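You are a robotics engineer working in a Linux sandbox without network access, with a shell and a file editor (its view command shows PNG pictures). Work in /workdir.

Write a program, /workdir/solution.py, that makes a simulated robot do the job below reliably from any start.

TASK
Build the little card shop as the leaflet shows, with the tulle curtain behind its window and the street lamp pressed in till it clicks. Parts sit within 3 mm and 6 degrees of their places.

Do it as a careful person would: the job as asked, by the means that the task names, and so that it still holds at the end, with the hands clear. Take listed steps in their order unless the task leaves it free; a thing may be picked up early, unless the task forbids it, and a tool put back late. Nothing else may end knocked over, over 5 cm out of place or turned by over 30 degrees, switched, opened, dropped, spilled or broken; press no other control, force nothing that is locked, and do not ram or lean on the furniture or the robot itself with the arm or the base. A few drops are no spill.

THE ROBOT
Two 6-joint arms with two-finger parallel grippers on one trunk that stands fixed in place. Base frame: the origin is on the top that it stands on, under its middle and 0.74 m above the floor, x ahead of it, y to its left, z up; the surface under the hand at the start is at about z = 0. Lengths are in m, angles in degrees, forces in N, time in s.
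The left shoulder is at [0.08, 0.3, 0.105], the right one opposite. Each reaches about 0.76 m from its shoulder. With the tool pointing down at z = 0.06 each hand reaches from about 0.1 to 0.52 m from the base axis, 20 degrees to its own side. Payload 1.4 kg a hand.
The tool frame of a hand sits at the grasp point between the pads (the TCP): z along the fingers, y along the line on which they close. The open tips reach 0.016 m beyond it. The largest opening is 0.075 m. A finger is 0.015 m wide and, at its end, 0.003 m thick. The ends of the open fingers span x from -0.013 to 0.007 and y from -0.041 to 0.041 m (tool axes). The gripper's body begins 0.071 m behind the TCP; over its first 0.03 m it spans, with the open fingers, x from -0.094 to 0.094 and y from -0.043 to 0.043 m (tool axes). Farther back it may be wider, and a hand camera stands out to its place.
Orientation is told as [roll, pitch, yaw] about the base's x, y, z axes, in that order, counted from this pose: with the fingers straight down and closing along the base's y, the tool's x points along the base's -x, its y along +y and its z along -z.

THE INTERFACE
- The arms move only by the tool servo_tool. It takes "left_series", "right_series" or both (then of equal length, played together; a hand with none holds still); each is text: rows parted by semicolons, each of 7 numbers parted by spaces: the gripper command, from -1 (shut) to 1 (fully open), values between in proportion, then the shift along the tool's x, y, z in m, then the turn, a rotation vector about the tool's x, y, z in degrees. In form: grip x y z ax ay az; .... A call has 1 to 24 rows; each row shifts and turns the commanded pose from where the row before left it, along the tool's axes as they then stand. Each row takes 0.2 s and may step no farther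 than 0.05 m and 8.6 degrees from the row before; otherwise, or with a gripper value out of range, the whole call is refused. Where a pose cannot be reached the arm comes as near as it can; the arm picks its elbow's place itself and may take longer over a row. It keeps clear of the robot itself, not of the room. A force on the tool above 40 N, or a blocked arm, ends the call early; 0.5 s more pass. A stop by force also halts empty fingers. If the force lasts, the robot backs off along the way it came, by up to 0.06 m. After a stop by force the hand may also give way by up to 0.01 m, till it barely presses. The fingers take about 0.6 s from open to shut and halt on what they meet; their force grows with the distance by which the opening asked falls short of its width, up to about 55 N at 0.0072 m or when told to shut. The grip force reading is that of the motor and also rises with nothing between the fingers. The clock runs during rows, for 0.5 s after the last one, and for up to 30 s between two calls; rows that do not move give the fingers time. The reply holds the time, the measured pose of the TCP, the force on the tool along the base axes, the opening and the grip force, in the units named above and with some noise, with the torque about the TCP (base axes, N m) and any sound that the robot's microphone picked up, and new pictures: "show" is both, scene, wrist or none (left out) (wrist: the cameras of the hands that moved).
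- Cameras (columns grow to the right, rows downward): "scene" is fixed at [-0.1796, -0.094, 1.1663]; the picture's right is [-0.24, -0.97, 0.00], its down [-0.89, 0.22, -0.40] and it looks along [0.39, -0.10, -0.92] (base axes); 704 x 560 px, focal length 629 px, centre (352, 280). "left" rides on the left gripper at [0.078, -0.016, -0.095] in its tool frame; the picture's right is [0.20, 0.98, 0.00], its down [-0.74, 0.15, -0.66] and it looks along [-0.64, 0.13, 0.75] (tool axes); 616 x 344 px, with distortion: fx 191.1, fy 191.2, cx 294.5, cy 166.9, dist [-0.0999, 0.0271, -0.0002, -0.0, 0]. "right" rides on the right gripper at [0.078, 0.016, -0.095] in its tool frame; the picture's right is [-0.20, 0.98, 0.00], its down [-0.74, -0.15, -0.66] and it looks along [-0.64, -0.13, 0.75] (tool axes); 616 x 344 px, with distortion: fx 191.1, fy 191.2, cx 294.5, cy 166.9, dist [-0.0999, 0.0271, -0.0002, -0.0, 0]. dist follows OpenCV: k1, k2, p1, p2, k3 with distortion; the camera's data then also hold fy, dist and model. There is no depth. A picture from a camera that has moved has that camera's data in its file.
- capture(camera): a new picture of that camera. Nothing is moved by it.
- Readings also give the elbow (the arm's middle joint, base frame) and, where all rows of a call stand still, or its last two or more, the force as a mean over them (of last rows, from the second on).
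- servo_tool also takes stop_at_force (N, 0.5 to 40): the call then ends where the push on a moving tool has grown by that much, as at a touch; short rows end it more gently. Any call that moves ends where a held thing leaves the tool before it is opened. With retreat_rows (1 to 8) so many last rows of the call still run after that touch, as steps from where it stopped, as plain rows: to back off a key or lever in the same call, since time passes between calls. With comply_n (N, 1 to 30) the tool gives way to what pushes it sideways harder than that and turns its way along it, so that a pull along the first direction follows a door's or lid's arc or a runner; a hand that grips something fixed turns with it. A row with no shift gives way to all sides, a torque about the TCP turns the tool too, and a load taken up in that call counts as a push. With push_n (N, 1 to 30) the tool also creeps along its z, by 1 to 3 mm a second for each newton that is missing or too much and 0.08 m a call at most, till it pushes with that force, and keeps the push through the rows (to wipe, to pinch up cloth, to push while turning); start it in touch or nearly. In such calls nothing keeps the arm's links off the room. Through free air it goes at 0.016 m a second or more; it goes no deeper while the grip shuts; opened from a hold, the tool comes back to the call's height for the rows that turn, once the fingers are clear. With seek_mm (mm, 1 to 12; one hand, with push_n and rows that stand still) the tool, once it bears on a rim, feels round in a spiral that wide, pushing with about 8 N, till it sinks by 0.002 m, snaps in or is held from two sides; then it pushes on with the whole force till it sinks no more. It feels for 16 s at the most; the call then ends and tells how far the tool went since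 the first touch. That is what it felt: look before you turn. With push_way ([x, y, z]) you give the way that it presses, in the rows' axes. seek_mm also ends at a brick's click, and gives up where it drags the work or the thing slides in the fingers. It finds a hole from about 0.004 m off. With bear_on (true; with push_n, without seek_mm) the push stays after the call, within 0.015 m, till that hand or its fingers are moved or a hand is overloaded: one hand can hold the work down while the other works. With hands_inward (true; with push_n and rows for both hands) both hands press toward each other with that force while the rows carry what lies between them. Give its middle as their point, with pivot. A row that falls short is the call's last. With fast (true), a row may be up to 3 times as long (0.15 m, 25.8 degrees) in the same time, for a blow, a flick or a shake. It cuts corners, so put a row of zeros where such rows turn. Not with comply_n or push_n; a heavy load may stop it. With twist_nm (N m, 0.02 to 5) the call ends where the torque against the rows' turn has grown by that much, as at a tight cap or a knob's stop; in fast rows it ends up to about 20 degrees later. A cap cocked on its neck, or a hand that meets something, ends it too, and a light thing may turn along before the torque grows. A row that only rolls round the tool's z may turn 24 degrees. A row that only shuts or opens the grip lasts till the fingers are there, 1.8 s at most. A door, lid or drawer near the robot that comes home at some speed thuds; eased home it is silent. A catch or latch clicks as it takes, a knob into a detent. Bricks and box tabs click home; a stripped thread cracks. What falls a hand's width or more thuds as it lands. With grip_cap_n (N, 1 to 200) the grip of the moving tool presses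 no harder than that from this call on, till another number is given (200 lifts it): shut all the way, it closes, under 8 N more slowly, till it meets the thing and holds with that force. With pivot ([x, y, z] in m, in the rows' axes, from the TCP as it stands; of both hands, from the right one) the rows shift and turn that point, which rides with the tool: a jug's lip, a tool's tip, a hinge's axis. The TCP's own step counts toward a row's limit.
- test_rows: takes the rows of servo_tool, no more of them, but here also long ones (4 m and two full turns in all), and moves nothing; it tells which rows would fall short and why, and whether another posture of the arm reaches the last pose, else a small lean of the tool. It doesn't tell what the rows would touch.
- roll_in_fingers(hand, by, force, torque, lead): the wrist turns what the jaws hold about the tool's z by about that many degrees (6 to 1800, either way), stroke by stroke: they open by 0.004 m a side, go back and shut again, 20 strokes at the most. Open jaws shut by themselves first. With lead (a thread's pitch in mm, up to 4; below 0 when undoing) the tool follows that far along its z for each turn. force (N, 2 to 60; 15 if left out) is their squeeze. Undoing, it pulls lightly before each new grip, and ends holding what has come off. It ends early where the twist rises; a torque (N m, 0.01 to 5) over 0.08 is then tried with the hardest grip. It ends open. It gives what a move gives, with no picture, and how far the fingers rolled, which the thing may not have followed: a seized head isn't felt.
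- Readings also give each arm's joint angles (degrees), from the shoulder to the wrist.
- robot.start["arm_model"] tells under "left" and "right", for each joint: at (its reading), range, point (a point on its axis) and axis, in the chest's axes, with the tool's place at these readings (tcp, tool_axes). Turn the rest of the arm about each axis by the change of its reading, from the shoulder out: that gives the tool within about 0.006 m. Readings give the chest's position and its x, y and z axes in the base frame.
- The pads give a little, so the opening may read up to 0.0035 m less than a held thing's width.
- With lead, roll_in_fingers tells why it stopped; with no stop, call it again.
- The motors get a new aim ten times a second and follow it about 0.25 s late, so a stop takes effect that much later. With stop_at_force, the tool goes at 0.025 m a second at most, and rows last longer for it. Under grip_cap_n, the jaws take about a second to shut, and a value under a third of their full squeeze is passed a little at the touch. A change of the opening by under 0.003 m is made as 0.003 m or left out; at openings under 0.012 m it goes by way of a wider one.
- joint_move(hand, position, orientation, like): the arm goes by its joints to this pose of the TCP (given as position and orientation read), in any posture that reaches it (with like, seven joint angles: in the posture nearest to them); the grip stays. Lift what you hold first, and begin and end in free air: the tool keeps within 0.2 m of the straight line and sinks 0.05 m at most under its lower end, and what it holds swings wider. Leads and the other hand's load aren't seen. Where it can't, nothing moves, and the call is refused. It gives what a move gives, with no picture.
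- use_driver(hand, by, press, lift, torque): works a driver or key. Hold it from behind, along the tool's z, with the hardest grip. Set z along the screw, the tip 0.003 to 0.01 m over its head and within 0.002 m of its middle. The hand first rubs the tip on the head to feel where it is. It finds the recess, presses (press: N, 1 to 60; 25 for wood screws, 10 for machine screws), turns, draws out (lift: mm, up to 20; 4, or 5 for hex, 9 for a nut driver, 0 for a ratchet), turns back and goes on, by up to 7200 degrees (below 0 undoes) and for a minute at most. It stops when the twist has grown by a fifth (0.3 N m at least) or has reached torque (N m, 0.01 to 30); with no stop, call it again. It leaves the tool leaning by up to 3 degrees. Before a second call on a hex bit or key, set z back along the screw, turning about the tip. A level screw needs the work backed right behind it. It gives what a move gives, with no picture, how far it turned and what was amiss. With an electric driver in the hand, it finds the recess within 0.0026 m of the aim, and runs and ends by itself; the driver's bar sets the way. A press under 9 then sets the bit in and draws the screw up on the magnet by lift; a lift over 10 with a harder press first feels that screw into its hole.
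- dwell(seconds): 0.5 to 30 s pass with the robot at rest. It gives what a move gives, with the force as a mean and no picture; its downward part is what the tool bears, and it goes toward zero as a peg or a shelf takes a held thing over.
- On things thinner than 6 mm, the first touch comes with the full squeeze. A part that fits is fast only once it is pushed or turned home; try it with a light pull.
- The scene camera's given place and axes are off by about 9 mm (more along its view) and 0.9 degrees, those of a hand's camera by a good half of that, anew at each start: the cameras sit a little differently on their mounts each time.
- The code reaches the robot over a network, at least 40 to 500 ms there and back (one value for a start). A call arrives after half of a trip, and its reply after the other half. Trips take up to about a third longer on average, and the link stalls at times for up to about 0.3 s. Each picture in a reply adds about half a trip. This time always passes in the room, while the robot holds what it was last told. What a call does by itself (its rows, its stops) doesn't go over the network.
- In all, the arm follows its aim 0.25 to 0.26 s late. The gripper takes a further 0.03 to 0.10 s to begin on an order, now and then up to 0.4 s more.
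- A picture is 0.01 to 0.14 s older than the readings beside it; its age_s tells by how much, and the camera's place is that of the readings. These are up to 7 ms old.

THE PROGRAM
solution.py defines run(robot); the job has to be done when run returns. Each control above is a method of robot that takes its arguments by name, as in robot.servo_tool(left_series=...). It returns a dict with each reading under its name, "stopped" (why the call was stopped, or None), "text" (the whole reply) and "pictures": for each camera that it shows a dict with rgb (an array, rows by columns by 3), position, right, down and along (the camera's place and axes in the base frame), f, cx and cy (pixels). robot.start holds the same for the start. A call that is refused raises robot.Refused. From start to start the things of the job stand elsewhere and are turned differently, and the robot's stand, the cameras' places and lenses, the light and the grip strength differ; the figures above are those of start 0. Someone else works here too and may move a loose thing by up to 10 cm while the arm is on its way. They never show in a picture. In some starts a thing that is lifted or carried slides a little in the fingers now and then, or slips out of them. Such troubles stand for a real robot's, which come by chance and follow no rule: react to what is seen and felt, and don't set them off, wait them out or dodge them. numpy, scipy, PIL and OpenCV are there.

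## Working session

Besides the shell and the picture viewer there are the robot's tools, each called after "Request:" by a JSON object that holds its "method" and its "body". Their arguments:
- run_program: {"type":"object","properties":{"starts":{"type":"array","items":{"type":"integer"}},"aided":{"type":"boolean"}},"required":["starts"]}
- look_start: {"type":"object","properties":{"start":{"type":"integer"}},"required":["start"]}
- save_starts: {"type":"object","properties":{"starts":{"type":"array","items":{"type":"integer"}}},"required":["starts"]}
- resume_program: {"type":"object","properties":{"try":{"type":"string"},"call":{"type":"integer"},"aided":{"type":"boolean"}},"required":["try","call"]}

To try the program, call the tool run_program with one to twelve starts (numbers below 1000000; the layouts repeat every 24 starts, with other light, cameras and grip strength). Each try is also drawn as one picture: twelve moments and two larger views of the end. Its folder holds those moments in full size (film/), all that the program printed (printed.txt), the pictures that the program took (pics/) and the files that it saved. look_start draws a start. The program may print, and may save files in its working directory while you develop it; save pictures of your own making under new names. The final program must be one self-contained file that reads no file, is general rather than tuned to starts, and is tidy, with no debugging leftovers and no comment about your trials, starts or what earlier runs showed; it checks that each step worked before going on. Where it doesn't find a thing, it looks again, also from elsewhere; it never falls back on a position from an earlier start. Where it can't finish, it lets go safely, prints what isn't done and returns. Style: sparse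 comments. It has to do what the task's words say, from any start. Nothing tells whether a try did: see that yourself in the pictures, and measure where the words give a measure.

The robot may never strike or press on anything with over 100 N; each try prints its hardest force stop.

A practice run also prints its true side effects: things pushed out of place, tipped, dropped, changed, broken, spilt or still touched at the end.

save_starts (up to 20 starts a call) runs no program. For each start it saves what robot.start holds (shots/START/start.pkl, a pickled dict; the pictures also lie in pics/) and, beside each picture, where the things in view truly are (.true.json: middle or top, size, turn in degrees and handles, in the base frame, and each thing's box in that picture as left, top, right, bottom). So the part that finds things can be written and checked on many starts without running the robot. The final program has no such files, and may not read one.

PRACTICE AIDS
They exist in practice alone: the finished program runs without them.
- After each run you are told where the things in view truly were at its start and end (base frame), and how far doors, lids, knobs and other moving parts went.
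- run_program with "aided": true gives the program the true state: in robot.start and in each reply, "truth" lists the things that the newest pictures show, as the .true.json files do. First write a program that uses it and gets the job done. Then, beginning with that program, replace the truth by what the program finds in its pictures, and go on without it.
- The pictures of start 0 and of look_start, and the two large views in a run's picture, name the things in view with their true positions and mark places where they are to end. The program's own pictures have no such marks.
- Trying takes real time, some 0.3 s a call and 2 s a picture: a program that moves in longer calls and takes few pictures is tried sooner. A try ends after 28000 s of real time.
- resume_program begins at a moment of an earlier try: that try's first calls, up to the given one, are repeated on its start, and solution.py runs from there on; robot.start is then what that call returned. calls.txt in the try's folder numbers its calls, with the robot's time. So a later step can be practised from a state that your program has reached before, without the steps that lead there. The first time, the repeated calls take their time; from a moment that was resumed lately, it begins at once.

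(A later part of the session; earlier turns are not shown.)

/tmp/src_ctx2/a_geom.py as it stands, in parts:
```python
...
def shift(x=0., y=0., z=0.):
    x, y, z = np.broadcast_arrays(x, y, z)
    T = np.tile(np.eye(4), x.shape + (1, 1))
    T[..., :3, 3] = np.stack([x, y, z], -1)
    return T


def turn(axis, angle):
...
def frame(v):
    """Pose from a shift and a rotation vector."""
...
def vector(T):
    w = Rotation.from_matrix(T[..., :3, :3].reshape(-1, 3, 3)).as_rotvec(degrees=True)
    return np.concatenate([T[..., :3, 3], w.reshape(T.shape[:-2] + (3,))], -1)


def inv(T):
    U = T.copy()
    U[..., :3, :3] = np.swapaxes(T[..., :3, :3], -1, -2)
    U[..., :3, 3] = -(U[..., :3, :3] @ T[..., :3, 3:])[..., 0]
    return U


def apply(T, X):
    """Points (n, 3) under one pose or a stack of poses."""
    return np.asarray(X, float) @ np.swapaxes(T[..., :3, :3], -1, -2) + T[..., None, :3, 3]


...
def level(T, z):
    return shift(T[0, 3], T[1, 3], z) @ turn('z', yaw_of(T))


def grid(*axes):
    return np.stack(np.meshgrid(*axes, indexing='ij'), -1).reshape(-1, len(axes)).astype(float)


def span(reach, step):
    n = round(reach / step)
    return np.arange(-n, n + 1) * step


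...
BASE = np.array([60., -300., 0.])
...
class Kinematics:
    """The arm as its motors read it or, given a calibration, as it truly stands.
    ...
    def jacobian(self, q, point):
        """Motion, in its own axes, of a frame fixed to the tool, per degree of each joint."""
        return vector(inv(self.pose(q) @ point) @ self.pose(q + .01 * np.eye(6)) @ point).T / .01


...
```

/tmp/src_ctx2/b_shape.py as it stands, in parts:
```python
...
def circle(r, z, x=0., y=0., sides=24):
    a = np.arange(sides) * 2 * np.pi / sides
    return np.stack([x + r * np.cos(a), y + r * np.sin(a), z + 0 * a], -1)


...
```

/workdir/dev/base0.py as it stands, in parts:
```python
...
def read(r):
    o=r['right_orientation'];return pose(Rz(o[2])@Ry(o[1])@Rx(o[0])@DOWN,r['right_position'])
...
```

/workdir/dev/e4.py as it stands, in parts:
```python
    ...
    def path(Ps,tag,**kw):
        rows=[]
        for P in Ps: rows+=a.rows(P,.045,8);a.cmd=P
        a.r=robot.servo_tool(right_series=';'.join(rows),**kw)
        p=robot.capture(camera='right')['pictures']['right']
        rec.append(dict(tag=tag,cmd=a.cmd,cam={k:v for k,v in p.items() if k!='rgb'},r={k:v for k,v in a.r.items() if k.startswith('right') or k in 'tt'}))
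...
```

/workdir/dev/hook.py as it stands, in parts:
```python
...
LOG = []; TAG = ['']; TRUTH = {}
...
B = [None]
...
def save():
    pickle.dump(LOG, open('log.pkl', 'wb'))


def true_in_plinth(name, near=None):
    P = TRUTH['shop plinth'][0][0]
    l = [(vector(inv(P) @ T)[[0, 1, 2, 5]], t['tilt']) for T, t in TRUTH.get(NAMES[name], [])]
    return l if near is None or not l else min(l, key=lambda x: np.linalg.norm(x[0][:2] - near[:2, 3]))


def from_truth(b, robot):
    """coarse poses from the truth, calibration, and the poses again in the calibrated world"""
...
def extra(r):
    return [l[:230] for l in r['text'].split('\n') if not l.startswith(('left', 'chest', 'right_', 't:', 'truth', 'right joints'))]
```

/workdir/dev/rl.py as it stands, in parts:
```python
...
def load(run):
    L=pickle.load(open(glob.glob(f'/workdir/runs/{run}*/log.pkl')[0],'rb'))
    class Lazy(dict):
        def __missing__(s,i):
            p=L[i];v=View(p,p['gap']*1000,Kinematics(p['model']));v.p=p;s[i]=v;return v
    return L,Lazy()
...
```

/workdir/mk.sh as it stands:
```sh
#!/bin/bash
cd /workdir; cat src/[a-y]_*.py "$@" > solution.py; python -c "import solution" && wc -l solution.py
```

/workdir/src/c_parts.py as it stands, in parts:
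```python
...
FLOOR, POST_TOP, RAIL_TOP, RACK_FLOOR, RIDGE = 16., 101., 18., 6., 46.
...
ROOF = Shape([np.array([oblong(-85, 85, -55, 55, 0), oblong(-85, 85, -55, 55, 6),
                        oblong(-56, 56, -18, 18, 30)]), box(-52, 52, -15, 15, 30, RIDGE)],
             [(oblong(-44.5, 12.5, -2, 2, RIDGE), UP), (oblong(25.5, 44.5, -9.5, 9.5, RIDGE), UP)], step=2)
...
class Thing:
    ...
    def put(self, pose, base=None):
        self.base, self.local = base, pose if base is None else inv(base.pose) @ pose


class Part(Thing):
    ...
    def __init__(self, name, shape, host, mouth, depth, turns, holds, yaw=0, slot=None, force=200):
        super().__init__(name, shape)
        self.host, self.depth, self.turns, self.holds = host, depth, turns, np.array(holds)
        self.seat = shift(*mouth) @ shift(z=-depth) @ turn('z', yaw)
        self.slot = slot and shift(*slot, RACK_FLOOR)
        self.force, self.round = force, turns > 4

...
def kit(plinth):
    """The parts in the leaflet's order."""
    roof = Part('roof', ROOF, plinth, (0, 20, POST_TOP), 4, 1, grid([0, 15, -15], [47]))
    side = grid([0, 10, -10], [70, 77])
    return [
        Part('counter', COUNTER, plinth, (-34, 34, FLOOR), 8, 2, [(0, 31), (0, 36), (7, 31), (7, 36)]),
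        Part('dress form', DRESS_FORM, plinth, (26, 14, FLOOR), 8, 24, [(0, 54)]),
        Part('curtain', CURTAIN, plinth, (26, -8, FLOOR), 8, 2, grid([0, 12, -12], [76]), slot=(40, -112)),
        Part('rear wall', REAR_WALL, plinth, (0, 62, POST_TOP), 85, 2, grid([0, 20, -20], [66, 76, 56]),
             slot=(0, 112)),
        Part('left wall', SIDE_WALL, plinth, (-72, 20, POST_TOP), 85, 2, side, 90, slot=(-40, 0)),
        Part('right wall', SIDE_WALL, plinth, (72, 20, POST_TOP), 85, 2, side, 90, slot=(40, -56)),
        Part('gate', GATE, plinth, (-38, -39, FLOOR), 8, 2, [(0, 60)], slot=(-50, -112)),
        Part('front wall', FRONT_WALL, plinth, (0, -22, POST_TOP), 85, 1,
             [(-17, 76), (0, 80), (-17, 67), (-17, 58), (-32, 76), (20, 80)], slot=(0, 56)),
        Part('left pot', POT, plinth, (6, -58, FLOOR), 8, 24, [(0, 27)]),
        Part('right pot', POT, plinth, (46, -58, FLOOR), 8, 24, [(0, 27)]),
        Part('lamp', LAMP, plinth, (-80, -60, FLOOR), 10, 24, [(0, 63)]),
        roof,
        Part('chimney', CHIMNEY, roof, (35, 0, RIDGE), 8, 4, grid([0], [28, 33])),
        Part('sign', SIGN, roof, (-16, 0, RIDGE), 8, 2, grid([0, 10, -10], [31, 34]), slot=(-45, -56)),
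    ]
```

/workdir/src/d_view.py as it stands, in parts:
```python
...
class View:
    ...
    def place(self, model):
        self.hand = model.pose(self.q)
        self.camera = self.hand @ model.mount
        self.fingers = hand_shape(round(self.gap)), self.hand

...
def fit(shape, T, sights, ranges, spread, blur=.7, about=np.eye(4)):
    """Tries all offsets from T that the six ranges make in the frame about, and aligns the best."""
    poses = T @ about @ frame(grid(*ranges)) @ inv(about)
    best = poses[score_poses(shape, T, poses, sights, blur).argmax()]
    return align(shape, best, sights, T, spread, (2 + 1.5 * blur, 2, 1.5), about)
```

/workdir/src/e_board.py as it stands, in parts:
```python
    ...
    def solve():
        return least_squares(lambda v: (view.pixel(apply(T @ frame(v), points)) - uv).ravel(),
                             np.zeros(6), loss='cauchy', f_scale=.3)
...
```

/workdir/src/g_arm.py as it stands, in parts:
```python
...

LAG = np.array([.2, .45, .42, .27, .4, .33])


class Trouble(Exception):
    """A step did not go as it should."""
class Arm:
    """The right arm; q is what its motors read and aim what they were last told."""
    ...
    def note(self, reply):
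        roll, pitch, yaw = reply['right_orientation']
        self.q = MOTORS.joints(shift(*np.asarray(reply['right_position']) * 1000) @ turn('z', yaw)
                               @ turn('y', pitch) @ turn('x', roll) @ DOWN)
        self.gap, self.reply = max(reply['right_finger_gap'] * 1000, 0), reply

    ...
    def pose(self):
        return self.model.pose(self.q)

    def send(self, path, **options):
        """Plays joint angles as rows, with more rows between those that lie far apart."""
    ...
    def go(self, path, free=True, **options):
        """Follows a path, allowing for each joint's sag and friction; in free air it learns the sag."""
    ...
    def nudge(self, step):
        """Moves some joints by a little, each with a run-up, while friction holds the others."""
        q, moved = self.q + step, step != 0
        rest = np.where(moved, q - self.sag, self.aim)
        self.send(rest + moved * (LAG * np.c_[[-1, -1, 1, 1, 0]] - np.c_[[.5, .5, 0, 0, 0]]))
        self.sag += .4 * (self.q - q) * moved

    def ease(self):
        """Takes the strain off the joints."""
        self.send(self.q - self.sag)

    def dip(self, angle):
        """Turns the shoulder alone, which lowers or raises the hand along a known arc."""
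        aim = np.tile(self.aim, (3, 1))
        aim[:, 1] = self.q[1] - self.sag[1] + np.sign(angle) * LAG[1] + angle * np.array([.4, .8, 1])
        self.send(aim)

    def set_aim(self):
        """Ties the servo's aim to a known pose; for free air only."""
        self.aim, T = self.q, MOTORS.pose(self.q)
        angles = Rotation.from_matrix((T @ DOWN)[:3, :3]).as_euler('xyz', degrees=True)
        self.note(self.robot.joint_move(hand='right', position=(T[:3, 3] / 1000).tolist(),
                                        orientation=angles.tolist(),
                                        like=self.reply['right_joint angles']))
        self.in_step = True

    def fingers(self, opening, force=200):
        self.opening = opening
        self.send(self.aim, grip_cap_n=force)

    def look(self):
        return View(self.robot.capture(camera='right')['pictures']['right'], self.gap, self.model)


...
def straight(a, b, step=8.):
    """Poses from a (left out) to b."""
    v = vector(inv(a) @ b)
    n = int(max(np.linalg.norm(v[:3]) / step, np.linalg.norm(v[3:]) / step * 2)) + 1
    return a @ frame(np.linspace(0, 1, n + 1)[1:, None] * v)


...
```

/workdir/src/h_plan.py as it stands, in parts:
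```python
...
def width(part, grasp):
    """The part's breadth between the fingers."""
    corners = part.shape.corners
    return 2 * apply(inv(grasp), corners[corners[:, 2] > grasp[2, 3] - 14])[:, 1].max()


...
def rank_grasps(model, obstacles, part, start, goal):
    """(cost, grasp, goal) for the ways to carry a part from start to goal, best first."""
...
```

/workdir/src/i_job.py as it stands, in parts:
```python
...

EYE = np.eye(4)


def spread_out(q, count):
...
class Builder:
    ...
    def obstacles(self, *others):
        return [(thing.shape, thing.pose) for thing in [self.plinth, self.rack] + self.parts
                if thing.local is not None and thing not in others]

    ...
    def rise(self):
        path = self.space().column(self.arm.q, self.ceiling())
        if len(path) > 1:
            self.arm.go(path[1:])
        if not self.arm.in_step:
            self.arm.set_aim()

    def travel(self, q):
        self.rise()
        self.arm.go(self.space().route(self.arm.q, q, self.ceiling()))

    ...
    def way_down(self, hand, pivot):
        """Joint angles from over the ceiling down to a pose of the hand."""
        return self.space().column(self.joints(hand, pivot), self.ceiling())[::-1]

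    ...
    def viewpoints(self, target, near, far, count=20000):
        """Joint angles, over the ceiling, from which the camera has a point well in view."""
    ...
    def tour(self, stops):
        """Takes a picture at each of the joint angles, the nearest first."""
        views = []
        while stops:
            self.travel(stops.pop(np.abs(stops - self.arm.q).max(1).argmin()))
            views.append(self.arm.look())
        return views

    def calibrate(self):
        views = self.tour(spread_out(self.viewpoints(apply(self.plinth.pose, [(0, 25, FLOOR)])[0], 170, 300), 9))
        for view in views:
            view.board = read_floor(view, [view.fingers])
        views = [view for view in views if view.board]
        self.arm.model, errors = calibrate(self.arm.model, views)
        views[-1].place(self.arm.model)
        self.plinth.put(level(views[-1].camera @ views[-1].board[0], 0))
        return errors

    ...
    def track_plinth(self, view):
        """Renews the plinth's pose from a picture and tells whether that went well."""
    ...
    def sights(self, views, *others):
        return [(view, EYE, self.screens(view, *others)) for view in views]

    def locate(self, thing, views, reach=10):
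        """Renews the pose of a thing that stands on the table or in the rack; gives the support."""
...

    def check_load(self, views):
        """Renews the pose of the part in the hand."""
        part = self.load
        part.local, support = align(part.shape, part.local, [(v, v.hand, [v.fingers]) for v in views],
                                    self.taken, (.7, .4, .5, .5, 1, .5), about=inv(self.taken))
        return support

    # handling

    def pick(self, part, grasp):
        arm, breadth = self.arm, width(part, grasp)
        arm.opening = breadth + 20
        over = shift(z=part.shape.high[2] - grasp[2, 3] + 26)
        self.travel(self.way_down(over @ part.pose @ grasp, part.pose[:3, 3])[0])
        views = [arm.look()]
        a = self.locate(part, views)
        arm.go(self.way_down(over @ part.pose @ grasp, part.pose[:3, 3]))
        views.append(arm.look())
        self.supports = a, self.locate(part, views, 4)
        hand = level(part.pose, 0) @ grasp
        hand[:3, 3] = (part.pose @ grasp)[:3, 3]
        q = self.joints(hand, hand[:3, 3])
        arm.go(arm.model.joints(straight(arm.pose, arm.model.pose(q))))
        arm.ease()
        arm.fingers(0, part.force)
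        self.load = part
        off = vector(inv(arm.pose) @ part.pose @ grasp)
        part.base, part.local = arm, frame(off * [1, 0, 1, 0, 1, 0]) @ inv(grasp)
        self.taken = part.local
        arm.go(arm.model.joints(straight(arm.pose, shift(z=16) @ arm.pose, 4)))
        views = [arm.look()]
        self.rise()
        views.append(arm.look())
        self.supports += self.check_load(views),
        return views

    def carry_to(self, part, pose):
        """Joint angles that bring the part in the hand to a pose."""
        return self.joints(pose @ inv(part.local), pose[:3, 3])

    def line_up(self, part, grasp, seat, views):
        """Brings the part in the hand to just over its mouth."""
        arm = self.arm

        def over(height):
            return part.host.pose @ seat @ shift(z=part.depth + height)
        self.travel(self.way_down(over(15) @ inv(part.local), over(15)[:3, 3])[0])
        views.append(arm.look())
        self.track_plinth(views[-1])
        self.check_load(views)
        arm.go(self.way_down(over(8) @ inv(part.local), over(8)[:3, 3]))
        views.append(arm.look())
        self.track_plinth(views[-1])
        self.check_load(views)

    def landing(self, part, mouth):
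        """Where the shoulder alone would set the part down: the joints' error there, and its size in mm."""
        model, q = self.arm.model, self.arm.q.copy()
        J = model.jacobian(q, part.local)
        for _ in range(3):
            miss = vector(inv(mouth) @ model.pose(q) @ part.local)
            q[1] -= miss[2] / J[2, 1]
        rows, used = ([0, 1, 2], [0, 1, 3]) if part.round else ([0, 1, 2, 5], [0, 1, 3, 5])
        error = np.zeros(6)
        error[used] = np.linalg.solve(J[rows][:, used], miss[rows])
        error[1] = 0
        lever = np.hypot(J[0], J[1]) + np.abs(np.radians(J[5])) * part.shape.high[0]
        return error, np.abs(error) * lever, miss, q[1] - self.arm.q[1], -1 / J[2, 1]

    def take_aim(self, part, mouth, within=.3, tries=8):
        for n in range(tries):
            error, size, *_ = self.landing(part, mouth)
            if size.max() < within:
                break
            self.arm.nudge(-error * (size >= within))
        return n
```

Request:
{"method": "resume_program", "body": {"try": "012_start7", "call": 183, "aided": true}}

```text
start 7: the program ran to its end; ended at 351 s after 21 calls; force stops 0; side effects: none; picture: runs/017_start7/film.png
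truly, at the start (base frame, m): shop plinth middle [0.277, -0.409, 0.051], turned -91.0 degrees; striped rear wall middle [0.441, -0.2, 0.048], turned -90.0 degrees; short side wall middle [0.273, -0.24, 0.048], turned -90.0 degrees; short side wall middle [0.329, -0.16, 0.048], turned -90.0 degrees; shop front wall middle [0.385, -0.2, 0.048], turned -90.0 degrees; tulle curtain middle [0.217, -0.24, 0.045], turned -90.0 degrees; arched gate middle [0.215, -0.15, 0.04], turned -90.0 degrees; little dress form middle [0.254, -0.595, 0.035], turned 125.0 degrees; little shop counter middle [0.142, -0.502, 0.017], turned -58.0 degrees; little rose pot middle [0.352, -0.561, 0.016], turned -112.0 degrees; little rose pot middle [0.399, -0.486, 0.016], turned -54.0 degrees; lattice roof middle [0.365, -0.708, 0.023], turned -90.0 degrees; roof sign middle [0.271, -0.155, 0.024], turned -90.0 degrees; brick chimney middle [0.058, -0.53, 0.017], turned 61.0 degrees; little street lamp middle [0.219, -0.68, 0.038], turned 113.0 degrees; blue house page middle [0.37, 0.245, 0.005], turned -92.0 degrees
truly, at the end (base frame, m): shop plinth middle [0.277, -0.409, 0.051], turned -91.0 degrees; striped rear wall middle [0.441, -0.2, 0.048], turned -90.0 degrees; short side wall middle [0.273, -0.24, 0.048], turned -90.0 degrees; short side wall middle [0.329, -0.16, 0.048], turned -90.0 degrees; shop front wall middle [0.385, -0.2, 0.048], turned -90.0 degrees; tulle curtain middle [0.262, -0.434, 0.046], turned 89.0 degrees; arched gate middle [0.215, -0.15, 0.04], turned -90.0 degrees; little dress form middle [0.291, -0.435, 0.043], turned 148.0 degrees; little shop counter middle [0.312, -0.376, 0.025], turned -91.0 degrees; little rose pot middle [0.352, -0.561,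 0.016], turned -112.0 degrees; little rose pot middle [0.399, -0.486, 0.016], turned -54.0 degrees; lattice roof middle [0.365, -0.708, 0.023], turned -90.0 degrees; roof sign middle [0.271, -0.155, 0.024], turned -90.0 degrees; brick chimney middle [0.058, -0.53, 0.017], turned 61.0 degrees; little street lamp middle [0.219, -0.68, 0.038], turned 113.0 degrees; blue house page middle [0.37, 0.245, 0.005], turned -92.0 degrees
held t 243.2 gap 2.2 0 [0.269, -0.435, 0.047] 89.0 [0.008, 0.086] [0.277, -0.409, 0.051] -91.0 [0.2726, -0.4336, 0.0851] [-1.6, 0.5, -94.7] [-0.07, 0.07, -0.04] []
twist t 244.8 gap 2.2 0 [0.269, -0.435, 0.047] 88.0 [0.008, 0.086] [0.277, -0.409, 0.051] -91.0 [0.2728, -0.4336, 0.085] [-1.8, 0.4, -95.8] [-0.01, 0.01, 0.04] []
twist t 246.4 gap 2.2 0 [0.268, -0.434, 0.047] 88.0 [0.008, 0.086] [0.277, -0.409, 0.051] -91.0 [0.2723, -0.4333, 0.0851] [-1.5, 0.2, -96.4] [0.01, 0.01, 0.29] []
back t 247.4 gap 2.2 0 [0.268, -0.434, 0.047] 88.0 [0.008, 0.086] [0.277, -0.409, 0.051] -91.0 [0.2722, -0.4334, 0.085] [-1.5, 0.2, -96.4] [0.01, 0.02, 0.28] []
open 13.0 t 252.2 gap 13.1 3 [0.267, -0.435, 0.047] 88.0 [0.008, 0.086] [0.277, -0.409, 0.051] -91.0 [0.2736, -0.4331, 0.085] [-1.5, 0.3, -97.7] [-0.02, -0.01, 0.06] []
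open 18.0 t 257.1 gap 18.2 5 [0.266, -0.435, 0.047] 88.0 [0.008, 0.086] [0.277, -0.409, 0.051] -91.0 [0.2738, -0.433, 0.085] [-1.5, 0.2, -97.8] [0.03, 0.03, 0.05] []
up t 258.7 gap 18.2 11 [0.262, -0.434, 0.046] 89.0 [0.008, 0.085] [0.277, -0.409, 0.051] -91.0 [0.2733, -0.4331, 0.1209] [-2.2, 0.7, -98.0] [-0.02, -0.03, 0.01] []
wait t 289.5 gap 18.2 11 [0.262, -0.434, 0.046] 89.0 [0.008, 0.085] [0.277, -0.409, 0.051] -91.0 [0.2735, -0.4329, 0.1213] [-2.2, 0.6, -97.9] [-0.02, -0.03, 0.0] []
wait t 320.3 gap 18.2 11 [0.262, -0.434, 0.046] 89.0 [0.008, 0.085] [0.277, -0.409, 0.051] -91.0 [0.2735, -0.4329, 0.1213] [-2.2, 0.6, -97.9] [-0.04, 0.02, 0.05] []
wait t 351.1 gap 18.2 11 [0.262, -0.434, 0.046] 89.0 [0.008, 0.085] [0.277, -0.409, 0.051] -91.0 [0.2735, -0.4329, 0.1214] [-2.2, 0.6, -97.9] [-0.02, -0.02, 0.05] []
```

```bash
cd /workdir && cat > dev/x3.py <<'E'

def run(robot):
    b = B[0] = Builder(robot); arm = b.arm
    def show(tag):
        TAG[0] = tag; arm.look(); t = TRUTH['tulle curtain'][0][1]; p = TRUTH['shop plinth'][0][1]
        print(tag, 't %.1f' % arm.reply['t'], 'gap %.1f' % arm.gap, t['tilt'], t['centre'], t['yaw'], t['foot_top_z'], p['centre'][:2], arm.reply['right_position'], arm.reply['right_orientation'], arm.reply['right_ft_force'], extra(arm.reply))
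    def rows(g, *v, n=1):
        arm.note(robot.servo_tool(right_series=';'.join(['%.4f %f %f %f %f %f %f' % (g / 37.5 - 1, *np.array(v[:3]) / 1000 / n, *np.array(v[3:]) / n)] * n)))
    rows(0, 0, -14, 0, -7, 0, 0, n=8); show('front')
    rows(0, 0, 0, 0, 0, 0, 0); rows(6, 0, 0, 0, 0, 0, 0); show('loose')
    rows(6, 0, 14, 0, 7, 0, 0, n=8); show('middle')
    for i in range(8):
        rows(6, 0, 1.5, 0, 0, 0, 0, n=2); show('rear')
        if TRUTH['tulle curtain'][0][1]['tilt'] >= 2 and TRUTH['tulle curtain'][0][1]['centre'][0] > .2695: break
    for g in (9.2, 12.4, 16, 20):
        rows(g, 0, 0, 0, 0, 0, 0); show('open %.1f' % g)
        arm.note(robot.dwell(seconds=5)); show('  wait')
    rows(20, 0, 0, -40, 0, 0, 0, n=4); show('up')
    for i in range(2):
        arm.note(robot.dwell(seconds=30)); show('wait')
    save()
E
./mk.sh dev/hook.py dev/x3.py
```

```text
1205 solution.py
```

Request:
{"method": "resume_program", "body": {"try": "012_start7", "call": 183, "aided": true}}

```text
start 7: the program ran to its end; ended at 347 s after 35 calls; force stops 0; side effects: none; picture: runs/018_start7/film.png
truly, at the start (base frame, m): shop plinth middle [0.277, -0.409, 0.051], turned -91.0 degrees; striped rear wall middle [0.441, -0.2, 0.048], turned -90.0 degrees; short side wall middle [0.273, -0.24, 0.048], turned -90.0 degrees; short side wall middle [0.329, -0.16, 0.048], turned -90.0 degrees; shop front wall middle [0.385, -0.2, 0.048], turned -90.0 degrees; tulle curtain middle [0.217, -0.24, 0.045], turned -90.0 degrees; arched gate middle [0.215, -0.15, 0.04], turned -90.0 degrees; little dress form middle [0.254, -0.595, 0.035], turned 125.0 degrees; little shop counter middle [0.142, -0.502, 0.017], turned -58.0 degrees; little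 rose pot middle [0.352, -0.561, 0.016], turned -112.0 degrees; little rose pot middle [0.399, -0.486, 0.016], turned -54.0 degrees; lattice roof middle [0.365, -0.708, 0.023], turned -90.0 degrees; roof sign middle [0.271, -0.155, 0.024], turned -90.0 degrees; brick chimney middle [0.058, -0.53, 0.017], turned 61.0 degrees; little street lamp middle [0.219, -0.68, 0.038], turned 113.0 degrees; blue house page middle [0.37, 0.245, 0.005], turned -92.0 degrees
truly, at the end (base frame, m): shop plinth middle [0.277, -0.409, 0.051], turned -91.0 degrees; striped rear wall middle [0.441, -0.2, 0.048], turned -90.0 degrees; short side wall middle [0.273, -0.24, 0.048], turned -90.0 degrees; short side wall middle [0.329, -0.16, 0.048], turned -90.0 degrees; shop front wall middle [0.385, -0.2, 0.048], turned -90.0 degrees; tulle curtain middle [0.271, -0.436, 0.047], turned 89.0 degrees; arched gate middle [0.215, -0.15, 0.04], turned -90.0 degrees; little dress form middle [0.291, -0.435, 0.043], turned 150.0 degrees; little shop counter middle [0.312, -0.376, 0.025], turned -91.0 degrees; little rose pot middle [0.352, -0.561, 0.016], turned -112.0 degrees; little rose pot middle [0.399, -0.486, 0.016], turned -54.0 degrees; lattice roof middle [0.365, -0.708, 0.023], turned -90.0 degrees; roof sign middle [0.271, -0.155, 0.024], turned -90.0 degrees; brick chimney middle [0.058, -0.53, 0.017], turned 61.0 degrees; little street lamp middle [0.219, -0.68, 0.038], turned 113.0 degrees; blue house page middle [0.37, 0.245, 0.005], turned -92.0 degrees
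.048] 89.0 [0.009, 0.087] [0.277, -0.409] [0.2632, -0.434, 0.0853] [5.7, 0.4, -95.0] [1.7, -0.9, 0.1] []
loose t 247.8 gap 6.1 9 [0.263, -0.435, 0.047] 89.0 [0.008, 0.085] [0.277, -0.409] [0.263, -0.434, 0.0853] [5.7, 0.4, -94.7] [1.6, -1.0, 0.5] []
middle t 250.2 gap 6.1 2 [0.268, -0.436, 0.047] 89.0 [0.008, 0.086] [0.277, -0.409] [0.2727, -0.4324, 0.0855] [-1.1, 0.9, -94.3] [-1.1, 0.9, -0.9] []
rear t 251.4 gap 6.1 0 [0.269, -0.436, 0.047] 89.0 [0.008, 0.086] [0.277, -0.409] [0.2742, -0.4318, 0.0853] [-1.1, 0.9, -94.3] [-1.0, 0.5, -1.1] []
rear t 252.6 gap 6.1 1 [0.27, -0.436, 0.047] 89.0 [0.008, 0.086] [0.277, -0.409] [0.2758, -0.4325, 0.0863] [-1.1, 0.9, -94.3] [-1.3, 1.5, -0.1] []
rear t 253.8 gap 6.1 4 [0.271, -0.436, 0.047] 89.0 [0.008, 0.086] [0.277, -0.409] [0.2775, -0.432, 0.086] [-1.1, 0.9, -94.4] [-1.2, -0.1, -1.1] []
open 9.2 t 255.4 gap 8.5 4 [0.271, -0.436, 0.047] 89.0 [0.008, 0.086] [0.277, -0.409] [0.2776, -0.4323, 0.0859] [-1.1, 0.8, -94.7] [-1.1, 0.3, 0.7] []
  wait t 261.2 gap 8.5 4 [0.271, -0.436, 0.047] 89.0 [0.008, 0.086] [0.277, -0.409] [0.2776, -0.4323, 0.0859] [-1.1, 0.8, -94.7] [-1.7, 0.8, -0.4] []
open 12.4 t 262.7 gap 12.4 4 [0.271, -0.436, 0.047] 89.0 [0.008, 0.086] [0.277, -0.409] [0.2776, -0.4323, 0.0859] [-1.2, 0.8, -94.7] [-1.9, 0.8, -0.2] []
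  wait t 268.5 gap 12.4 4 [0.271, -0.436, 0.047] 89.0 [0.008, 0.086] [0.277, -0.409] [0.2776, -0.4323, 0.0859] [-1.2, 0.8, -94.7] [-0.4, 0.1, -0.1] []
open 16.0 t 270.0 gap 16.4 4 [0.271, -0.436, 0.047] 89.0 [0.008, 0.086] [0.277, -0.409] [0.2775, -0.4323, 0.0859] [-1.2, 0.7, -94.6] [-1.1, 0.2, -0.3] []
  wait t 275.8 gap 16.4 4 [0.271, -0.436, 0.047] 89.0 [0.008, 0.086] [0.277, -0.409] [0.2775, -0.4323, 0.0859] [-1.2, 0.7, -94.6] [-1.6, 0.5, -0.4] []
open 20.0 t 277.4 gap 20.3 5 [0.271, -0.436, 0.047] 89.0 [0.008, 0.086] [0.277, -0.409] [0.2773, -0.4327, 0.0865] [-1.2, 0.8, -94.7] [-1.0, 0.6, -0.3] []
  wait t 283.2 gap 20.3 5 [0.271, -0.436, 0.047] 89.0 [0.008, 0.086] [0.277, -0.409] [0.2773, -0.4327, 0.0865] [-1.2, 0.8, -94.7] [-1.2, 0.8, -0.2] []
up t 284.8 gap 20.3 5 [0.271, -0.436, 0.047] 89.0 [0.008, 0.086] [0.277, -0.409] [0.2785, -0.4334, 0.123] [-1.6, 1.1, -94.7] [-1.4, 0.2, -1.7] []
wait t 315.6 gap 20.3 5 [0.271, -0.436, 0.047] 89.0 [0.008, 0.086] [0.277, -0.409] [0.2785, -0.4335, 0.123] [-1.6, 1.1, -94.7] [0.3, 0.4, -1.1] []
wait t 346.4 gap 20.3 5 [0.271, -0.436, 0.047] 89.0 [0.008, 0.086] [0.277, -0.409] [0.2785, -0.4335, 0.123] [-1.6, 1.0, -94.7] [-1.2, -0.4, -0.6] []
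```

```bash
cd /workdir && python /tmp/p1.py; cat /tmp/p2.py
```

```text
0 coun:0.7/-0 dres:0.2/5 curt:1.7/-0 rear:0.6/-10 lwal:0.5/-15 rwal:0.5/-10 gate:0.2/-0 fron:1.7/-15 lpot:1.3/-0 rpot:1.3/-0 lamp:0.0/-0 roof:1.5/-30 chim:0.7/-10 sign:1.7/10 3s
1 coun:0.3/-5 dres:0.1/-0 curt:1.7/-0 rear:0.3/-10 lwal:3.8/-10 rwal:4.6/5 gate:0.1/-5 fron:2.1/-10 lpot:1.3/-0 rpot:1.3/-0 lamp:0.4/10 roof:0.1/-5 chim:1.6/-25 sign:1.3/-10 3s
2 coun:0.3/-5 dress:- curt:1.7/-0 rear:1.2/-0 lwal:0.5/-10 rwal:0.5/-10 gate:0.1/-5 fron:5.8/-0 lpot:1.6/5 rpot:1.6/5 lamp:0.1/-0 roof:0.8/-15 chim:0.8/-10 sign:5.2/-0 3s
3 coun:2.7/-35 dres:0.1/-0 curt:2.4/-10 rear:0.5/-10 lwal:0.6/-15 rwal:0.5/-10 gate:2.3/-30 fron:1.2/-15 lpot:1.7/5 rpot:1.4/-0 lamp:0.4/10 roof:4.0/-50 chim:0.8/-10 sign:1.5/-10 3s
4 coun:2.3/-30 dres:0.0/-0 curt:2.3/-10 rear:0.3/-10 lwal:4.7/-10 rwal:3.2/-10 gate:2.3/-30 fron:1.1/-15 lpot:1.3/-0 rpot:1.3/-0 lamp:0.0/-0 roof:0.1/-5 chim:0.7/-10 sign:1.3/-10 3s
5 coun:0.3/-5 dres:0.0/-0 curt:1.7/-0 rear:1.5/-10 lwal:0.5/-10 rwal:0.5/-10 gate:0.1/-5 fron:4.2/-0 lpot:1.7/5 rpot:1.8/5 lamp:0.1/-0 roof:0.4/-5 chim:1.1/-10 sign:4.7/-0 4s
6 coun:0.4/-0 dres:0.0/-0 curt:1.7/-0 rear:1.4/-5 lwal:0.4/-10 rwal:0.5/-10 gate:0.1/-5 fron:3.9/-0 lpot:1.7/5 rpot:1.9/5 lamp:0.1/-0 roof:1.2/-15 chim:0.7/-10 sign:4.4/-0 3s
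7 coun:0.3/-5 dres:0.0/-0 curt:1.7/-0 rear:0.8/-15 lwal:0.4/-10 rwal:0.5/-15 gate:0.1/-5 fron:2.9/-20 lpot:1.3/-0 rpot:1.6/-0 lamp:0.3/10 roof:0.7/-20 chim:0.8/-10 sign:2.1/15 4s
8 coun:0.3/-5 dres:0.1/-5 curt:1.7/-0 rear:0.3/-10 lwal:1.1/-15 rwal:3.5/-25 gate:0.1/-5 fron:2.1/-10 lpot:1.3/-0 rpot:1.3/-0 lamp:0.0/-0 roof:0.4/-15 chim:0.9/-10 sign:1.3/-10 3s
9 coun:2.5/-30 dres:0.0/-0 curt:1.7/-0 rear:0.8/-15 lwal:0.6/-15 rwal:1.5/-10 gate:0.8/10 fron:1.4/-15 lpot:1.3/-0 rpot:1.3/-0 lamp:0.1/5 roof:0.4/-10 chim:1.1/-15 sign:1.7/-15 3s
10 coun:0.3/-5 dres:0.0/-0 curt:1.7/-0 rear:1.8/-0 lwal:0.5/-10 rwal:0.5/-15 gate:0.1/-5 fron:3.0/-0 lpot:1.7/5 rpot:2.0/10 lamp:0.2/5 roof:0.4/-5 chim:0.8/-10 sign:4.1/5 3s
11 coun:0.4/-5 dres:0.0/-0 curt:1.7/-0 rear:0.9/-10 lwal:0.5/-10 rwal:0.5/-10 gate:0.3/5 fron:2.3/-15 lpot:2.5/15 rpot:3.2/10 lamp:0.0/-0 roof:1.7/15 chim:0.8/-10 sign:2.4/-15 3s
12 coun:0.9/-0 dres:0.0/-0 curt:1.7/-0 rear:0.6/-10 lwal:0.5/-15 rwal:0.4/-10 gate:0.3/-0 fron:1.8/-15 lpot:1.3/-0 rpot:1.3/-0 lamp:0.1/-0 roof:0.7/-20 chim:2.0/-10 sign:1.7/10 3s
13 coun:2.7/-35 dres:0.0/-0 curt:2.4/10 rear:0.3/-10 lwal:1.2/-20 rwal:1.0/-15 gate:2.3/-30 fron:1.1/-15 lpot:1.3/-0 rpot:1.3/-0 lamp:0.0/-0 roof:0.2/-10 chim:0.8/-10 sign:1.3/-10 3s
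14 coun:0.3/-0 dres:0.0/-0 curt:1.7/-0 rear:1.7/-5 lwal:0.5/-10 rwal:0.5/-10 gate:0.1/-5 fron:2.9/-5 lpot:1.3/-0 rpot:1.3/-0 lamp:0.0/-0 roof:0.6/-0 chimn:- sign:3.7/-10 3s
15 coun:4.9/-20 dres:0.1/-5 curt:1.7/-0 rear:0.3/-10 lwal:1.3/-20 rwal:1.1/-15 gate:0.1/-5 fron:2.1/-10 lpot:1.3/-0 rpot:1.3/-0 lamp:0.1/-0 roof:0.2/-10 chim:0.7/-10 sign:1.4/-10 3s
16 coun:XXXX dres:0.0/-0 curt:1.7/-0 rear:0.3/-10 lwal:1.0/-15 rwal:2.1/-25 gate:0.1/-5 fron:XXXX lpot:1.3/-0 rpot:1.3/-0 lamp:0.1/5 roof:0.1/-5 chim:0.8/-10 sign:1.3/-10 3s
17 coun:0.3/-5 dres:0.0/-0 curt:1.7/-0 rear:0.6/-15 lwal:0.5/-10 rwal:0.5/-15 gate:0.1/-5 fron:2.5/-10 lpot:1.3/-0 rpot:1.3/-0 lamp:0.3/5 roof:0.7/-20 chim:0.9/-10 sign:1.6/15 4s
18 coun:0.6/-0 dres:0.0/-0 curt:1.7/-0 rear:1.3/-0 lwal:0.4/-10 rwal:0.5/-10 gate:0.1/-5 fron:3.9/-0 lpot:1.7/5 rpot:1.9/5 lamp:0.1/-0 roof:0.3/-0 chim:0.7/-10 sign:4.4/-0 4s
19 coun:0.3/-5 dres:0.0/-0 curt:1.7/-0 rear:0.9/-10 lwal:0.5/-10 rwal:0.5/-10 gate:0.1/-5 fron:5.4/-0 lpot:1.3/-0 rpot:1.6/5 lamp:0.4/10 roof:0.7/10 chim:0.8/-10 sign:2.9/-10 4s
20 coun:0.6/-5 dres:0.0/-0 curt:1.7/-0 rear:2.2/-15 lwal:0.8/-10 rwal:0.6/-10 gate:0.1/-5 fron:3.9/-0 lpot:1.3/-0 rpot:1.3/-0 lamp:0.0/-0 roof:0.5/-5 chim:0.9/-10 sign:6.7/-10 4s
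21 coun:0.5/-5 dres:0.0/-0 curt:1.7/-0 rear:0.4/-10 lwal:0.6/-15 rwal:0.9/-20 gate:0.1/-5 fron:XXXX lpot:1.3/-0 rpot:1.3/-0 lamp:0.0/-0 roof:0.2/-5 chim:0.8/-10 sign:1.4/-10 3s
22 coun:0.8/-15 dres:0.1/-0 curt:1.8/-0 rear:0.7/-15 lwal:0.6/-15 rwal:1.8/-30 gate:0.1/-5 fron:1.7/-15 lpot:4.0/-40 rpot:1.3/-0 lamp:1.5/-25 roof:1.0/-25 chim:1.1/15 sign:1.5/-15 3s
23 coun:2.2/-30 dres:0.7/-20 curt:1.9/-0 rear:1.1/5 lwal:0.5/-10 rwal:0.5/-10 gate:0.2/-0 fron:2.0/-15 lpot:2.5/15 rpot:3.2/10 lamp:2.1/-35 roof:1.2/-10 chim:0.8/-10 sign:2.1/10 3s
import sys;sys.path.insert(0,'/tmp')
from p1 import *
m=Kinematics(USUAL)
for s,name in [(16,'counter'),(3,'counter'),(6,'front wall'),(16,'front wall'),(21,'front wall'),(3,'roof')]:
    plinth,rack,P=layout(s)
    for p in P:
        if p.name==name: break
        p.put(p.goal,p.host)
    obs=[(t.shape,t.pose) for t in [plinth,rack]+P if t is not p and t.local is not None]
    poses,ways=grasps(p);n=len(p.holds)
    take=site_cost(m,obs,p,p.pose,poses,20,16).reshape(-1,17,n);leave=site_cost(m,obs,p,p.goal,poses,p.depth+4,9).reshape(-1,17,n)
    print(s,name)
    f=lambda a:''.join('.' if not np.isfinite(x) else str(min(int(x),9)) for x in a)
    for i in range(len(take)): print('  take ',' '.join(f(take[i,:,k]) for k in range(n)),'\n  leave',' '.join(f(leave[i,:,k]) for k in range(n)))
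```

```bash
cd /workdir && cp -r src /tmp/src_ctx3 && python - <<'E'
import re
s=open('src/g_arm.py').read()
s=s.replace('''LAG = np.array([.2, .45, .42, .27, .4, .33])
''','''LAG = np.array([.2, .45, .42, .27, .4, .33])
STIFFNESS = np.array([80, 80, 80, 40, 10, 10.])
''')
s=s.replace('''    def set_aim(self):''','''    def press(self, point, force):
        """Bears straight down with a force at a frame fixed to the tool."""
        down = -(self.pose @ point)[2, :3]
        turns = np.degrees(np.degrees(force * down @ self.model.jacobian(self.q, point)[:3] / 1000) / STIFFNESS)
        self.send(np.linspace(self.aim, self.q - self.sag + turns + LAG * np.clip(turns, -1, 1), 4)[1:])

    def set_aim(self):''')
open('src/g_arm.py','w').write(s)

s=open('src/c_parts.py').read()
s=s.replace("grid([0, 12, -12], [76])","grid([18, -18], [77])")
open('src/c_parts.py','w').write(s)

s=open('src/i_job.py').read()
s=s[:s.index('    # handling')]
s=s.replace('''    def calibrate(self):''','''    def watch(self, targets, near, far):
        """Takes a picture of each of the points, from a place that is not far to go to."""
        views = []
        for target in targets:
            q = self.viewpoints(target, near, far)
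            if len(q):
                views += self.tour([q[np.abs(q - self.arm.q).max(1).argsort()[len(q) // 20]]])
        return views

    def sweep(self):
        """Pictures of the whole work place."""
        rounds = [(r, a) for r, way in ((440, 1), (190, -1)) for a in [25, -8, -40, -72, -105][::way]]
        return self.watch([apply(shift(*BASE) @ turn('z', a), [(r, 0, 0)])[0] for r, a in rounds], 280, 340)

    def calibrate(self):''')
s+='''    # handling

    def pick(self, part, grasp):
        arm, breadth = self.arm, width(part, grasp)
        arm.opening = breadth + 20
        over = shift(z=part.shape.high[2] - grasp[2, 3] + 26)
        self.travel(self.way_down(over @ part.pose @ grasp, part.pose[:3, 3])[0])
        views = [arm.look()]
        a = self.locate(part, views)
        arm.go(self.way_down(over @ part.pose @ grasp, part.pose[:3, 3]))
        views.append(arm.look())
        self.supports = a, self.locate(part, views, 4)
        hand = level(part.pose, 0) @ grasp
        hand[:3, 3] = (part.pose @ grasp)[:3, 3]
        q = self.joints(hand, hand[:3, 3])
        arm.go(arm.model.joints(straight(arm.pose, arm.model.pose(q))), stop_at_force=15)
        arm.ease()
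        arm.fingers(0, part.force)
        if abs(arm.gap + 1 - breadth) > 1.5 + breadth / 6:
            raise Trouble('the fingers did not close on it')
        self.load = part
        off = vector(inv(arm.pose) @ part.pose @ grasp)
        part.base, part.local = arm, frame(off * [1, 0, 1, 0, 1, 0]) @ inv(grasp)
        self.taken, self.grip = part.local, arm.gap
        arm.go(arm.model.joints(straight(arm.pose, shift(z=16) @ arm.pose, 4)))
        self.in_hand = [arm.look()]
        self.rise()
        self.in_hand.append(arm.look())
        self.supports += self.check_load(self.in_hand),

    def carry_to(self, pose):
        """Joint angles that bring the part in the hand to a pose."""
        return self.joints(pose @ inv(self.load.local), pose[:3, 3])

    def sight(self):
        """Renews the poses of the part in the hand and of what it goes into."""
        view = self.arm.look()
        self.track_plinth(view)
        if self.load.host is not self.plinth:
            roof = self.load.host
            T, view.dbg = fit(ROOF, roof.pose, self.sights([view], roof, self.load) , (span(3, 1), span(3, 1), span(3, 1), 0, 0, 0),
                              (3, 3, 3, .5, .5, 1))
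            roof.put(T, self.plinth)
        self.in_hand.append(view)
        self.check_load(self.in_hand[-3:])

    def line_up(self, part):
        """Brings the part in the hand to just over its mouth."""
        def way(height):
            over = part.goal @ shift(z=part.depth + height)
            return self.way_down(over @ inv(part.local), over[:3, 3])
        self.travel(way(15)[0])
        self.sight()
        self.arm.go(way(8))
        self.sight()

    def landing(self, mouth):
        """Where the shoulder alone would set the load down.

        Gives the other joints' errors there, the same in mm, the shoulder's turn, and its turn per mm.
        """
        model, q, part = self.arm.model, self.arm.q.copy(), self.load
        J = model.jacobian(q, part.local)
        for _ in range(3):
            miss = vector(inv(mouth) @ model.pose(q) @ part.local)
            q[1] -= miss[2] / J[2, 1]
        used = [0, 1, 3] if part.round else [0, 1, 3, 5]
        rows = [0, 1, 2, 5][:len(used)]
        error = np.zeros(6)
        error[used] = np.linalg.solve(J[rows][:, used], miss[rows])
        error[1] = 0
        lever = np.hypot(J[0], J[1]) + np.abs(np.radians(J[5])) * part.shape.high[0]
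        return error, np.abs(error) * lever, q[1] - self.arm.q[1], -1 / J[2, 1]

    def take_aim(self, mouth):
        for within in np.linspace(.3, .6, 8):
            error, size, *_ = self.landing(mouth)
            if size.max() < within:
                break
            self.arm.nudge(-error * (size >= within))

    def height(self, part):
        """How far a part is above its seat."""
        return (inv(part.goal) @ part.pose)[2, 3]

    def lower(self, part, height, **options):
        """Moves the part in the hand straight to a height above its seat."""
        now = self.height(part)
        x, y = (inv(part.goal) @ part.pose)[:2, 3]
        heights = np.linspace(now, height, int(abs(now - height) / 5) + 3)[1:]
        self.arm.go([self.carry_to(part.goal @ shift(x, y, h)) for h in heights], free=False, **options)

    def enter(self, part):
        """Lowers the part into its mouth, feeling round for it where it is not met at once."""
        arm = self.arm
        for n, (x, y, _) in enumerate(FEEL):
            arm.ease()
            mouth = part.goal @ shift(x, y, part.depth)
            arm.go(self.carry_to(mouth) - [0, 4 * self.landing(mouth)[3], 0, 0, 0, 0])
            arm.ease()
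            if n % 3 == 0:
                self.sight()
                mouth = part.goal @ shift(x, y, part.depth)
            self.take_aim(mouth)
            *_, drop, per_mm = self.landing(mouth)
            arm.dip(drop + 4 * per_mm)
            self.lower(part, part.depth - 10)
            if self.height(part) < part.depth - part.entry:
                return
            self.lower(part, part.depth + 4)
        raise Trouble('it would not go in')

    def push_home(self, part):
        if part.depth > 20:
            self.lower(part, -3, stop_at_force=18)
        for force in (8, 14, 20, 26, 32) if part.name == 'lamp' else (6,):
            self.arm.press(part.local, force)
            if 'click' in self.arm.reply['text']:
                break

    def prop(self, part):
        """The curtain cannot stand free in its loose slot: leans it a little on the slot's rear rim."""
        x, y, _ = (inv(self.plinth.pose) @ part.pose)[:3, 3]
        rim = self.plinth.pose @ shift(x, y, FLOOR)
        upright = shift(*(part.pose - part.goal)[:2, 3]) @ part.goal
        leaned = rim @ shift(y=2) @ turn('x', -1.5) @ inv(rim) @ upright
        self.lower(part, 3)
        self.arm.go([self.carry_to(shift(z=z) @ leaned) for z in (3, 3, 1, -1, -3)], free=False)

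    def release(self, part):
        self.arm.ease()
        breadth = self.grip + 1
        if part.name == 'curtain':
            self.arm.fingers(breadth + 3)
        self.arm.fingers(breadth + 9)
        self.load = None
        part.put(part.goal, part.host)
        self.rise()
'''
s=s.replace('''EYE = np.eye(4)
''','''EYE = np.eye(4)
FEEL = np.vstack([np.zeros((2, 3)), circle(1.1, 0, sides=6), circle(2.2, 0, sides=10)])
''')
open('src/i_job.py','w').write(s)
s=open('src/c_parts.py').read()
s=s.replace("self.force, self.round = force, turns > 4","self.force, self.round, self.entry = force, turns > 4, 4.5")
open('src/c_parts.py','w').write(s)
E
cat >> dev/hook.py <<'E'


CALLS = []; STATES = {}; RESUME = None; COUNT = [0]


class Spy:
    def __init__(self, robot): self._r = robot
    def __getattr__(self, k):
        f = getattr(self._r, k)
        if k not in ('servo_tool', 'capture', 'joint_move', 'dwell'): return f
        def g(**kw):
            COUNT[0] += 1
            r = f(**kw)
            if k != 'capture':
                CALLS.append(dict(n=COUNT[0], kind=k, tag=TAG[0], t=r['t'], force=r['right_ft_force'], torque=r['right_wrist_torque'], gap=r['right_finger_gap'], extra=extra(r), stopped=r['stopped'],
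                                  joints=r['right_joint angles'], opts={a: v for a, v in kw.items() if a != 'right_series'}))
                if r['stopped'] or CALLS[-1]['extra']: print('   !! call', COUNT[0], r['stopped'], CALLS[-1]['extra'])
            return r
        return g


_send = Arm.send
def _send2(self, path, **o):
    _send(self, path, **o); CALLS[-1].update(aim=self.aim.copy(), q=self.q.copy(), sag=self.sag.copy())
Arm.send = _send2


def snapshot(b):
    a = b.arm
    STATES[COUNT[0]] = pickle.loads(pickle.dumps(dict(n=COUNT[0], tag=TAG[0], model=a.model.values, arm={k: getattr(a, k) for k in ('aim', 'sag', 'opening', 'in_step')}, load=b.load and b.load.name,
        b={k: v for k, v in vars(b).items() if k in ('taken', 'grip')}, truth=TRUTH,
        things={t.name: ('arm' if t.base is a else t.base and t.base.name, t.local, getattr(t, 'seat', None)) for t in [b.plinth, b.rack] + b.parts})))
    return COUNT[0]


def restore(b, S):
    a = b.arm; a.model = Kinematics(S['model']); vars(a).update(S['arm']); vars(b).update(S['b']); COUNT[0] = S['n']; TRUTH.update(S['truth'])
    by = {t.name: t for t in [b.plinth, b.rack] + b.parts}; by['arm'] = a; by[None] = None
    for n, (base, local, seat) in S['things'].items():
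        by[n].base, by[n].local = by[base], local
        if seat is not None: by[n].seat = seat
    b.load = by[S['load']]; b.in_hand = []


def save():
    pickle.dump(LOG, open('log.pkl', 'wb')); pickle.dump((CALLS, STATES), open('calls.pkl', 'wb'))
E
cat > dev/x4.py <<'E'

def wrap_print(name, show):
    f = getattr(Builder, name)
    def g(self, *a, **k):
        r = f(self, *a, **k); show(self, *a); return r
    setattr(Builder, name, g)
def rel(b): return vector(inv(b.load.goal) @ b.load.pose)
wrap_print('lower', lambda b, p, h: print('   lower %.0f' % h, rel(b), 'F', b.arm.reply['right_ft_force']))
wrap_print('prop', lambda b, p: print('   prop', rel(b), 'F', b.arm.reply['right_ft_force']))
wrap_print('sight', lambda b: print('   sight', vector(b.load.local @ inv(b.taken)), np.array(b.in_hand[-1].dbg).round(2)))
_press = Arm.press
def _p(self, point, force):
    _press(self, point, force); print('   press', force, rel(B[0]), 'F', self.reply['right_ft_force'])
Arm.press = _p


def run(robot):
    robot = Spy(robot); b = B[0] = Builder(robot); arm = b.arm
    try:
        if RESUME: restore(b, RESUME)
        else:
            TAG[0] = 'sweep'; arm.opening = 10; b.sweep()
            from_truth(b, robot)
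        for part in b.parts:
            if part.base is part.host: continue
            TAG[0] = part.name
            if part.local is None: print('no', part.name); continue
            if b.load is None:
                R = rank_grasps(arm.model, b.obstacles(part), part, part.pose, part.goal)
                if not R: print('no grasp', part.name); continue
                c, grasp, goal = R[0]; part.seat = inv(part.host.pose) @ goal
                print('==', part.name, 'cost %.1f' % c, 'tilt %.0f' % np.degrees(np.arcsin(grasp[2, 0])), grasp[:3, 3], 'pic', len(LOG), 'call', snapshot(b))
                b.pick(part, grasp)
                print(' gap %.1f force %.0f' % (arm.gap, arm.reply['right_grip_force']), np.array(b.supports), 'call', snapshot(b))
            b.line_up(part)
            if part.name in ('roof', 'lamp'): part.entry = 2.5
            b.enter(part); snapshot(b)
            b.push_home(part)
            if part.name == 'curtain': b.prop(part)
            b.release(part); v = arm.look()
            print(' true', true_in_plinth(part.name, inv(b.plinth.pose) @ part.pose), 'want', vector(inv(b.plinth.pose) @ part.pose)[[0, 1, 2, 5]], 'curtain', true_in_plinth('curtain', np.eye(4))[1], 'gate', true_in_plinth('gate', np.eye(4))[1])
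    except (Trouble, robot.Refused) as e:
        print('TROUBLE', e); arm.look()
    finally:
        save()
E
cat > dev/resume.py <<'E'
"""usage: resume.py RUN CALL -> dev/_state.py"""
import sys,pickle,glob,base64
C,S=pickle.load(open(glob.glob(f'/workdir/runs/{sys.argv[1]}*/calls.pkl')[0],'rb'))
print(sorted(S))
open('/workdir/dev/_state.py','w').write('\nimport base64\nRESUME = pickle.loads(base64.b64decode(%r))\n'%base64.b64encode(pickle.dumps(S[int(sys.argv[2])])))
E
./mk.sh dev/hook.py dev/x4.py; cat > /tmp/t.py <<'E'
import sys;sys.path.insert(0,'/workdir/dev')
from lib import *
class R: start=pickle.load(open('/workdir/shots/7/start.pkl','rb'))
b=Builder(R)
for r in (440,190,100,600):
  for a in [25,-8,-40,-72,-105]:
    t=time.time();q=b.viewpoints(apply(shift(*BASE) @ turn('z', a), [(r, 0, 0)])[0],280,340);print(r,a,len(q),q[np.abs(q - b.arm.q).max(1).argsort()[len(q) // 20]] if len(q) else '','%.2f'%(time.time()-t))
E
python /tmp/t.py
```

```text
1366 solution.py
440 25 377 [18.01 14.79 81.53 69.35 66.81 -4.5 ] 0.14
440 -8 373 [  2.51  27.41  63.1   83.48 110.77  -3.11] 0.10
440 -40 399 [-31.18  17.73  77.01  70.25  78.06  -5.31] 0.09
440 -72 400 [-55.31  -0.96  98.21  71.19  84.55 -33.25] 0.10
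440 -105 400 [-82.68  21.77  66.69  73.11  94.8    3.8 ] 0.08
190 25 390 [-28.65   1.39 103.32  82.48  47.32  30.91] 0.09
190 -8 393 [  2.25 -16.67 108.74  80.35 119.64 -20.63] 0.10
190 -40 387 [-35.75 -18.1  109.66  81.54  69.53  -5.37] 0.10
190 -72 385 [-52.24  -3.75  97.43  83.46 100.37  52.44] 0.10
190 -105 383 [-55.98 -37.43 124.1   71.53 102.12  51.33] 0.09
100 25 205 [ 17.92  -3.22 107.15  84.28 107.46 -42.84] 0.05
100 -8 255 [-32.43  -2.33  98.    84.97  68.22  48.24] 0.07
100 -40 286 [-49.45  -6.7  103.11  80.76  75.45  52.36] 0.08
100 -72 232 [-45.42 -19.92 109.4   80.1   88.11  61.91] 0.06
100 -105 203 [-60.85 -44.2  124.83  81.24 115.23 -63.7 ] 0.06
600 25 220 [24.21 31.27 59.8  56.54 62.09 -5.46] 0.09
600 -8 60 [-12.26  30.82  56.8   61.81  97.58 -12.27] 0.09
600 -40 348 [-34.6   36.2   43.02  73.41  98.74  23.66] 0.09
600 -72 400 [-60.51  29.94  62.15  53.67 108.06  29.92] 0.09
600 -105 400 [-86.38  28.96  62.88  51.76 125.29  90.09] 0.08
```

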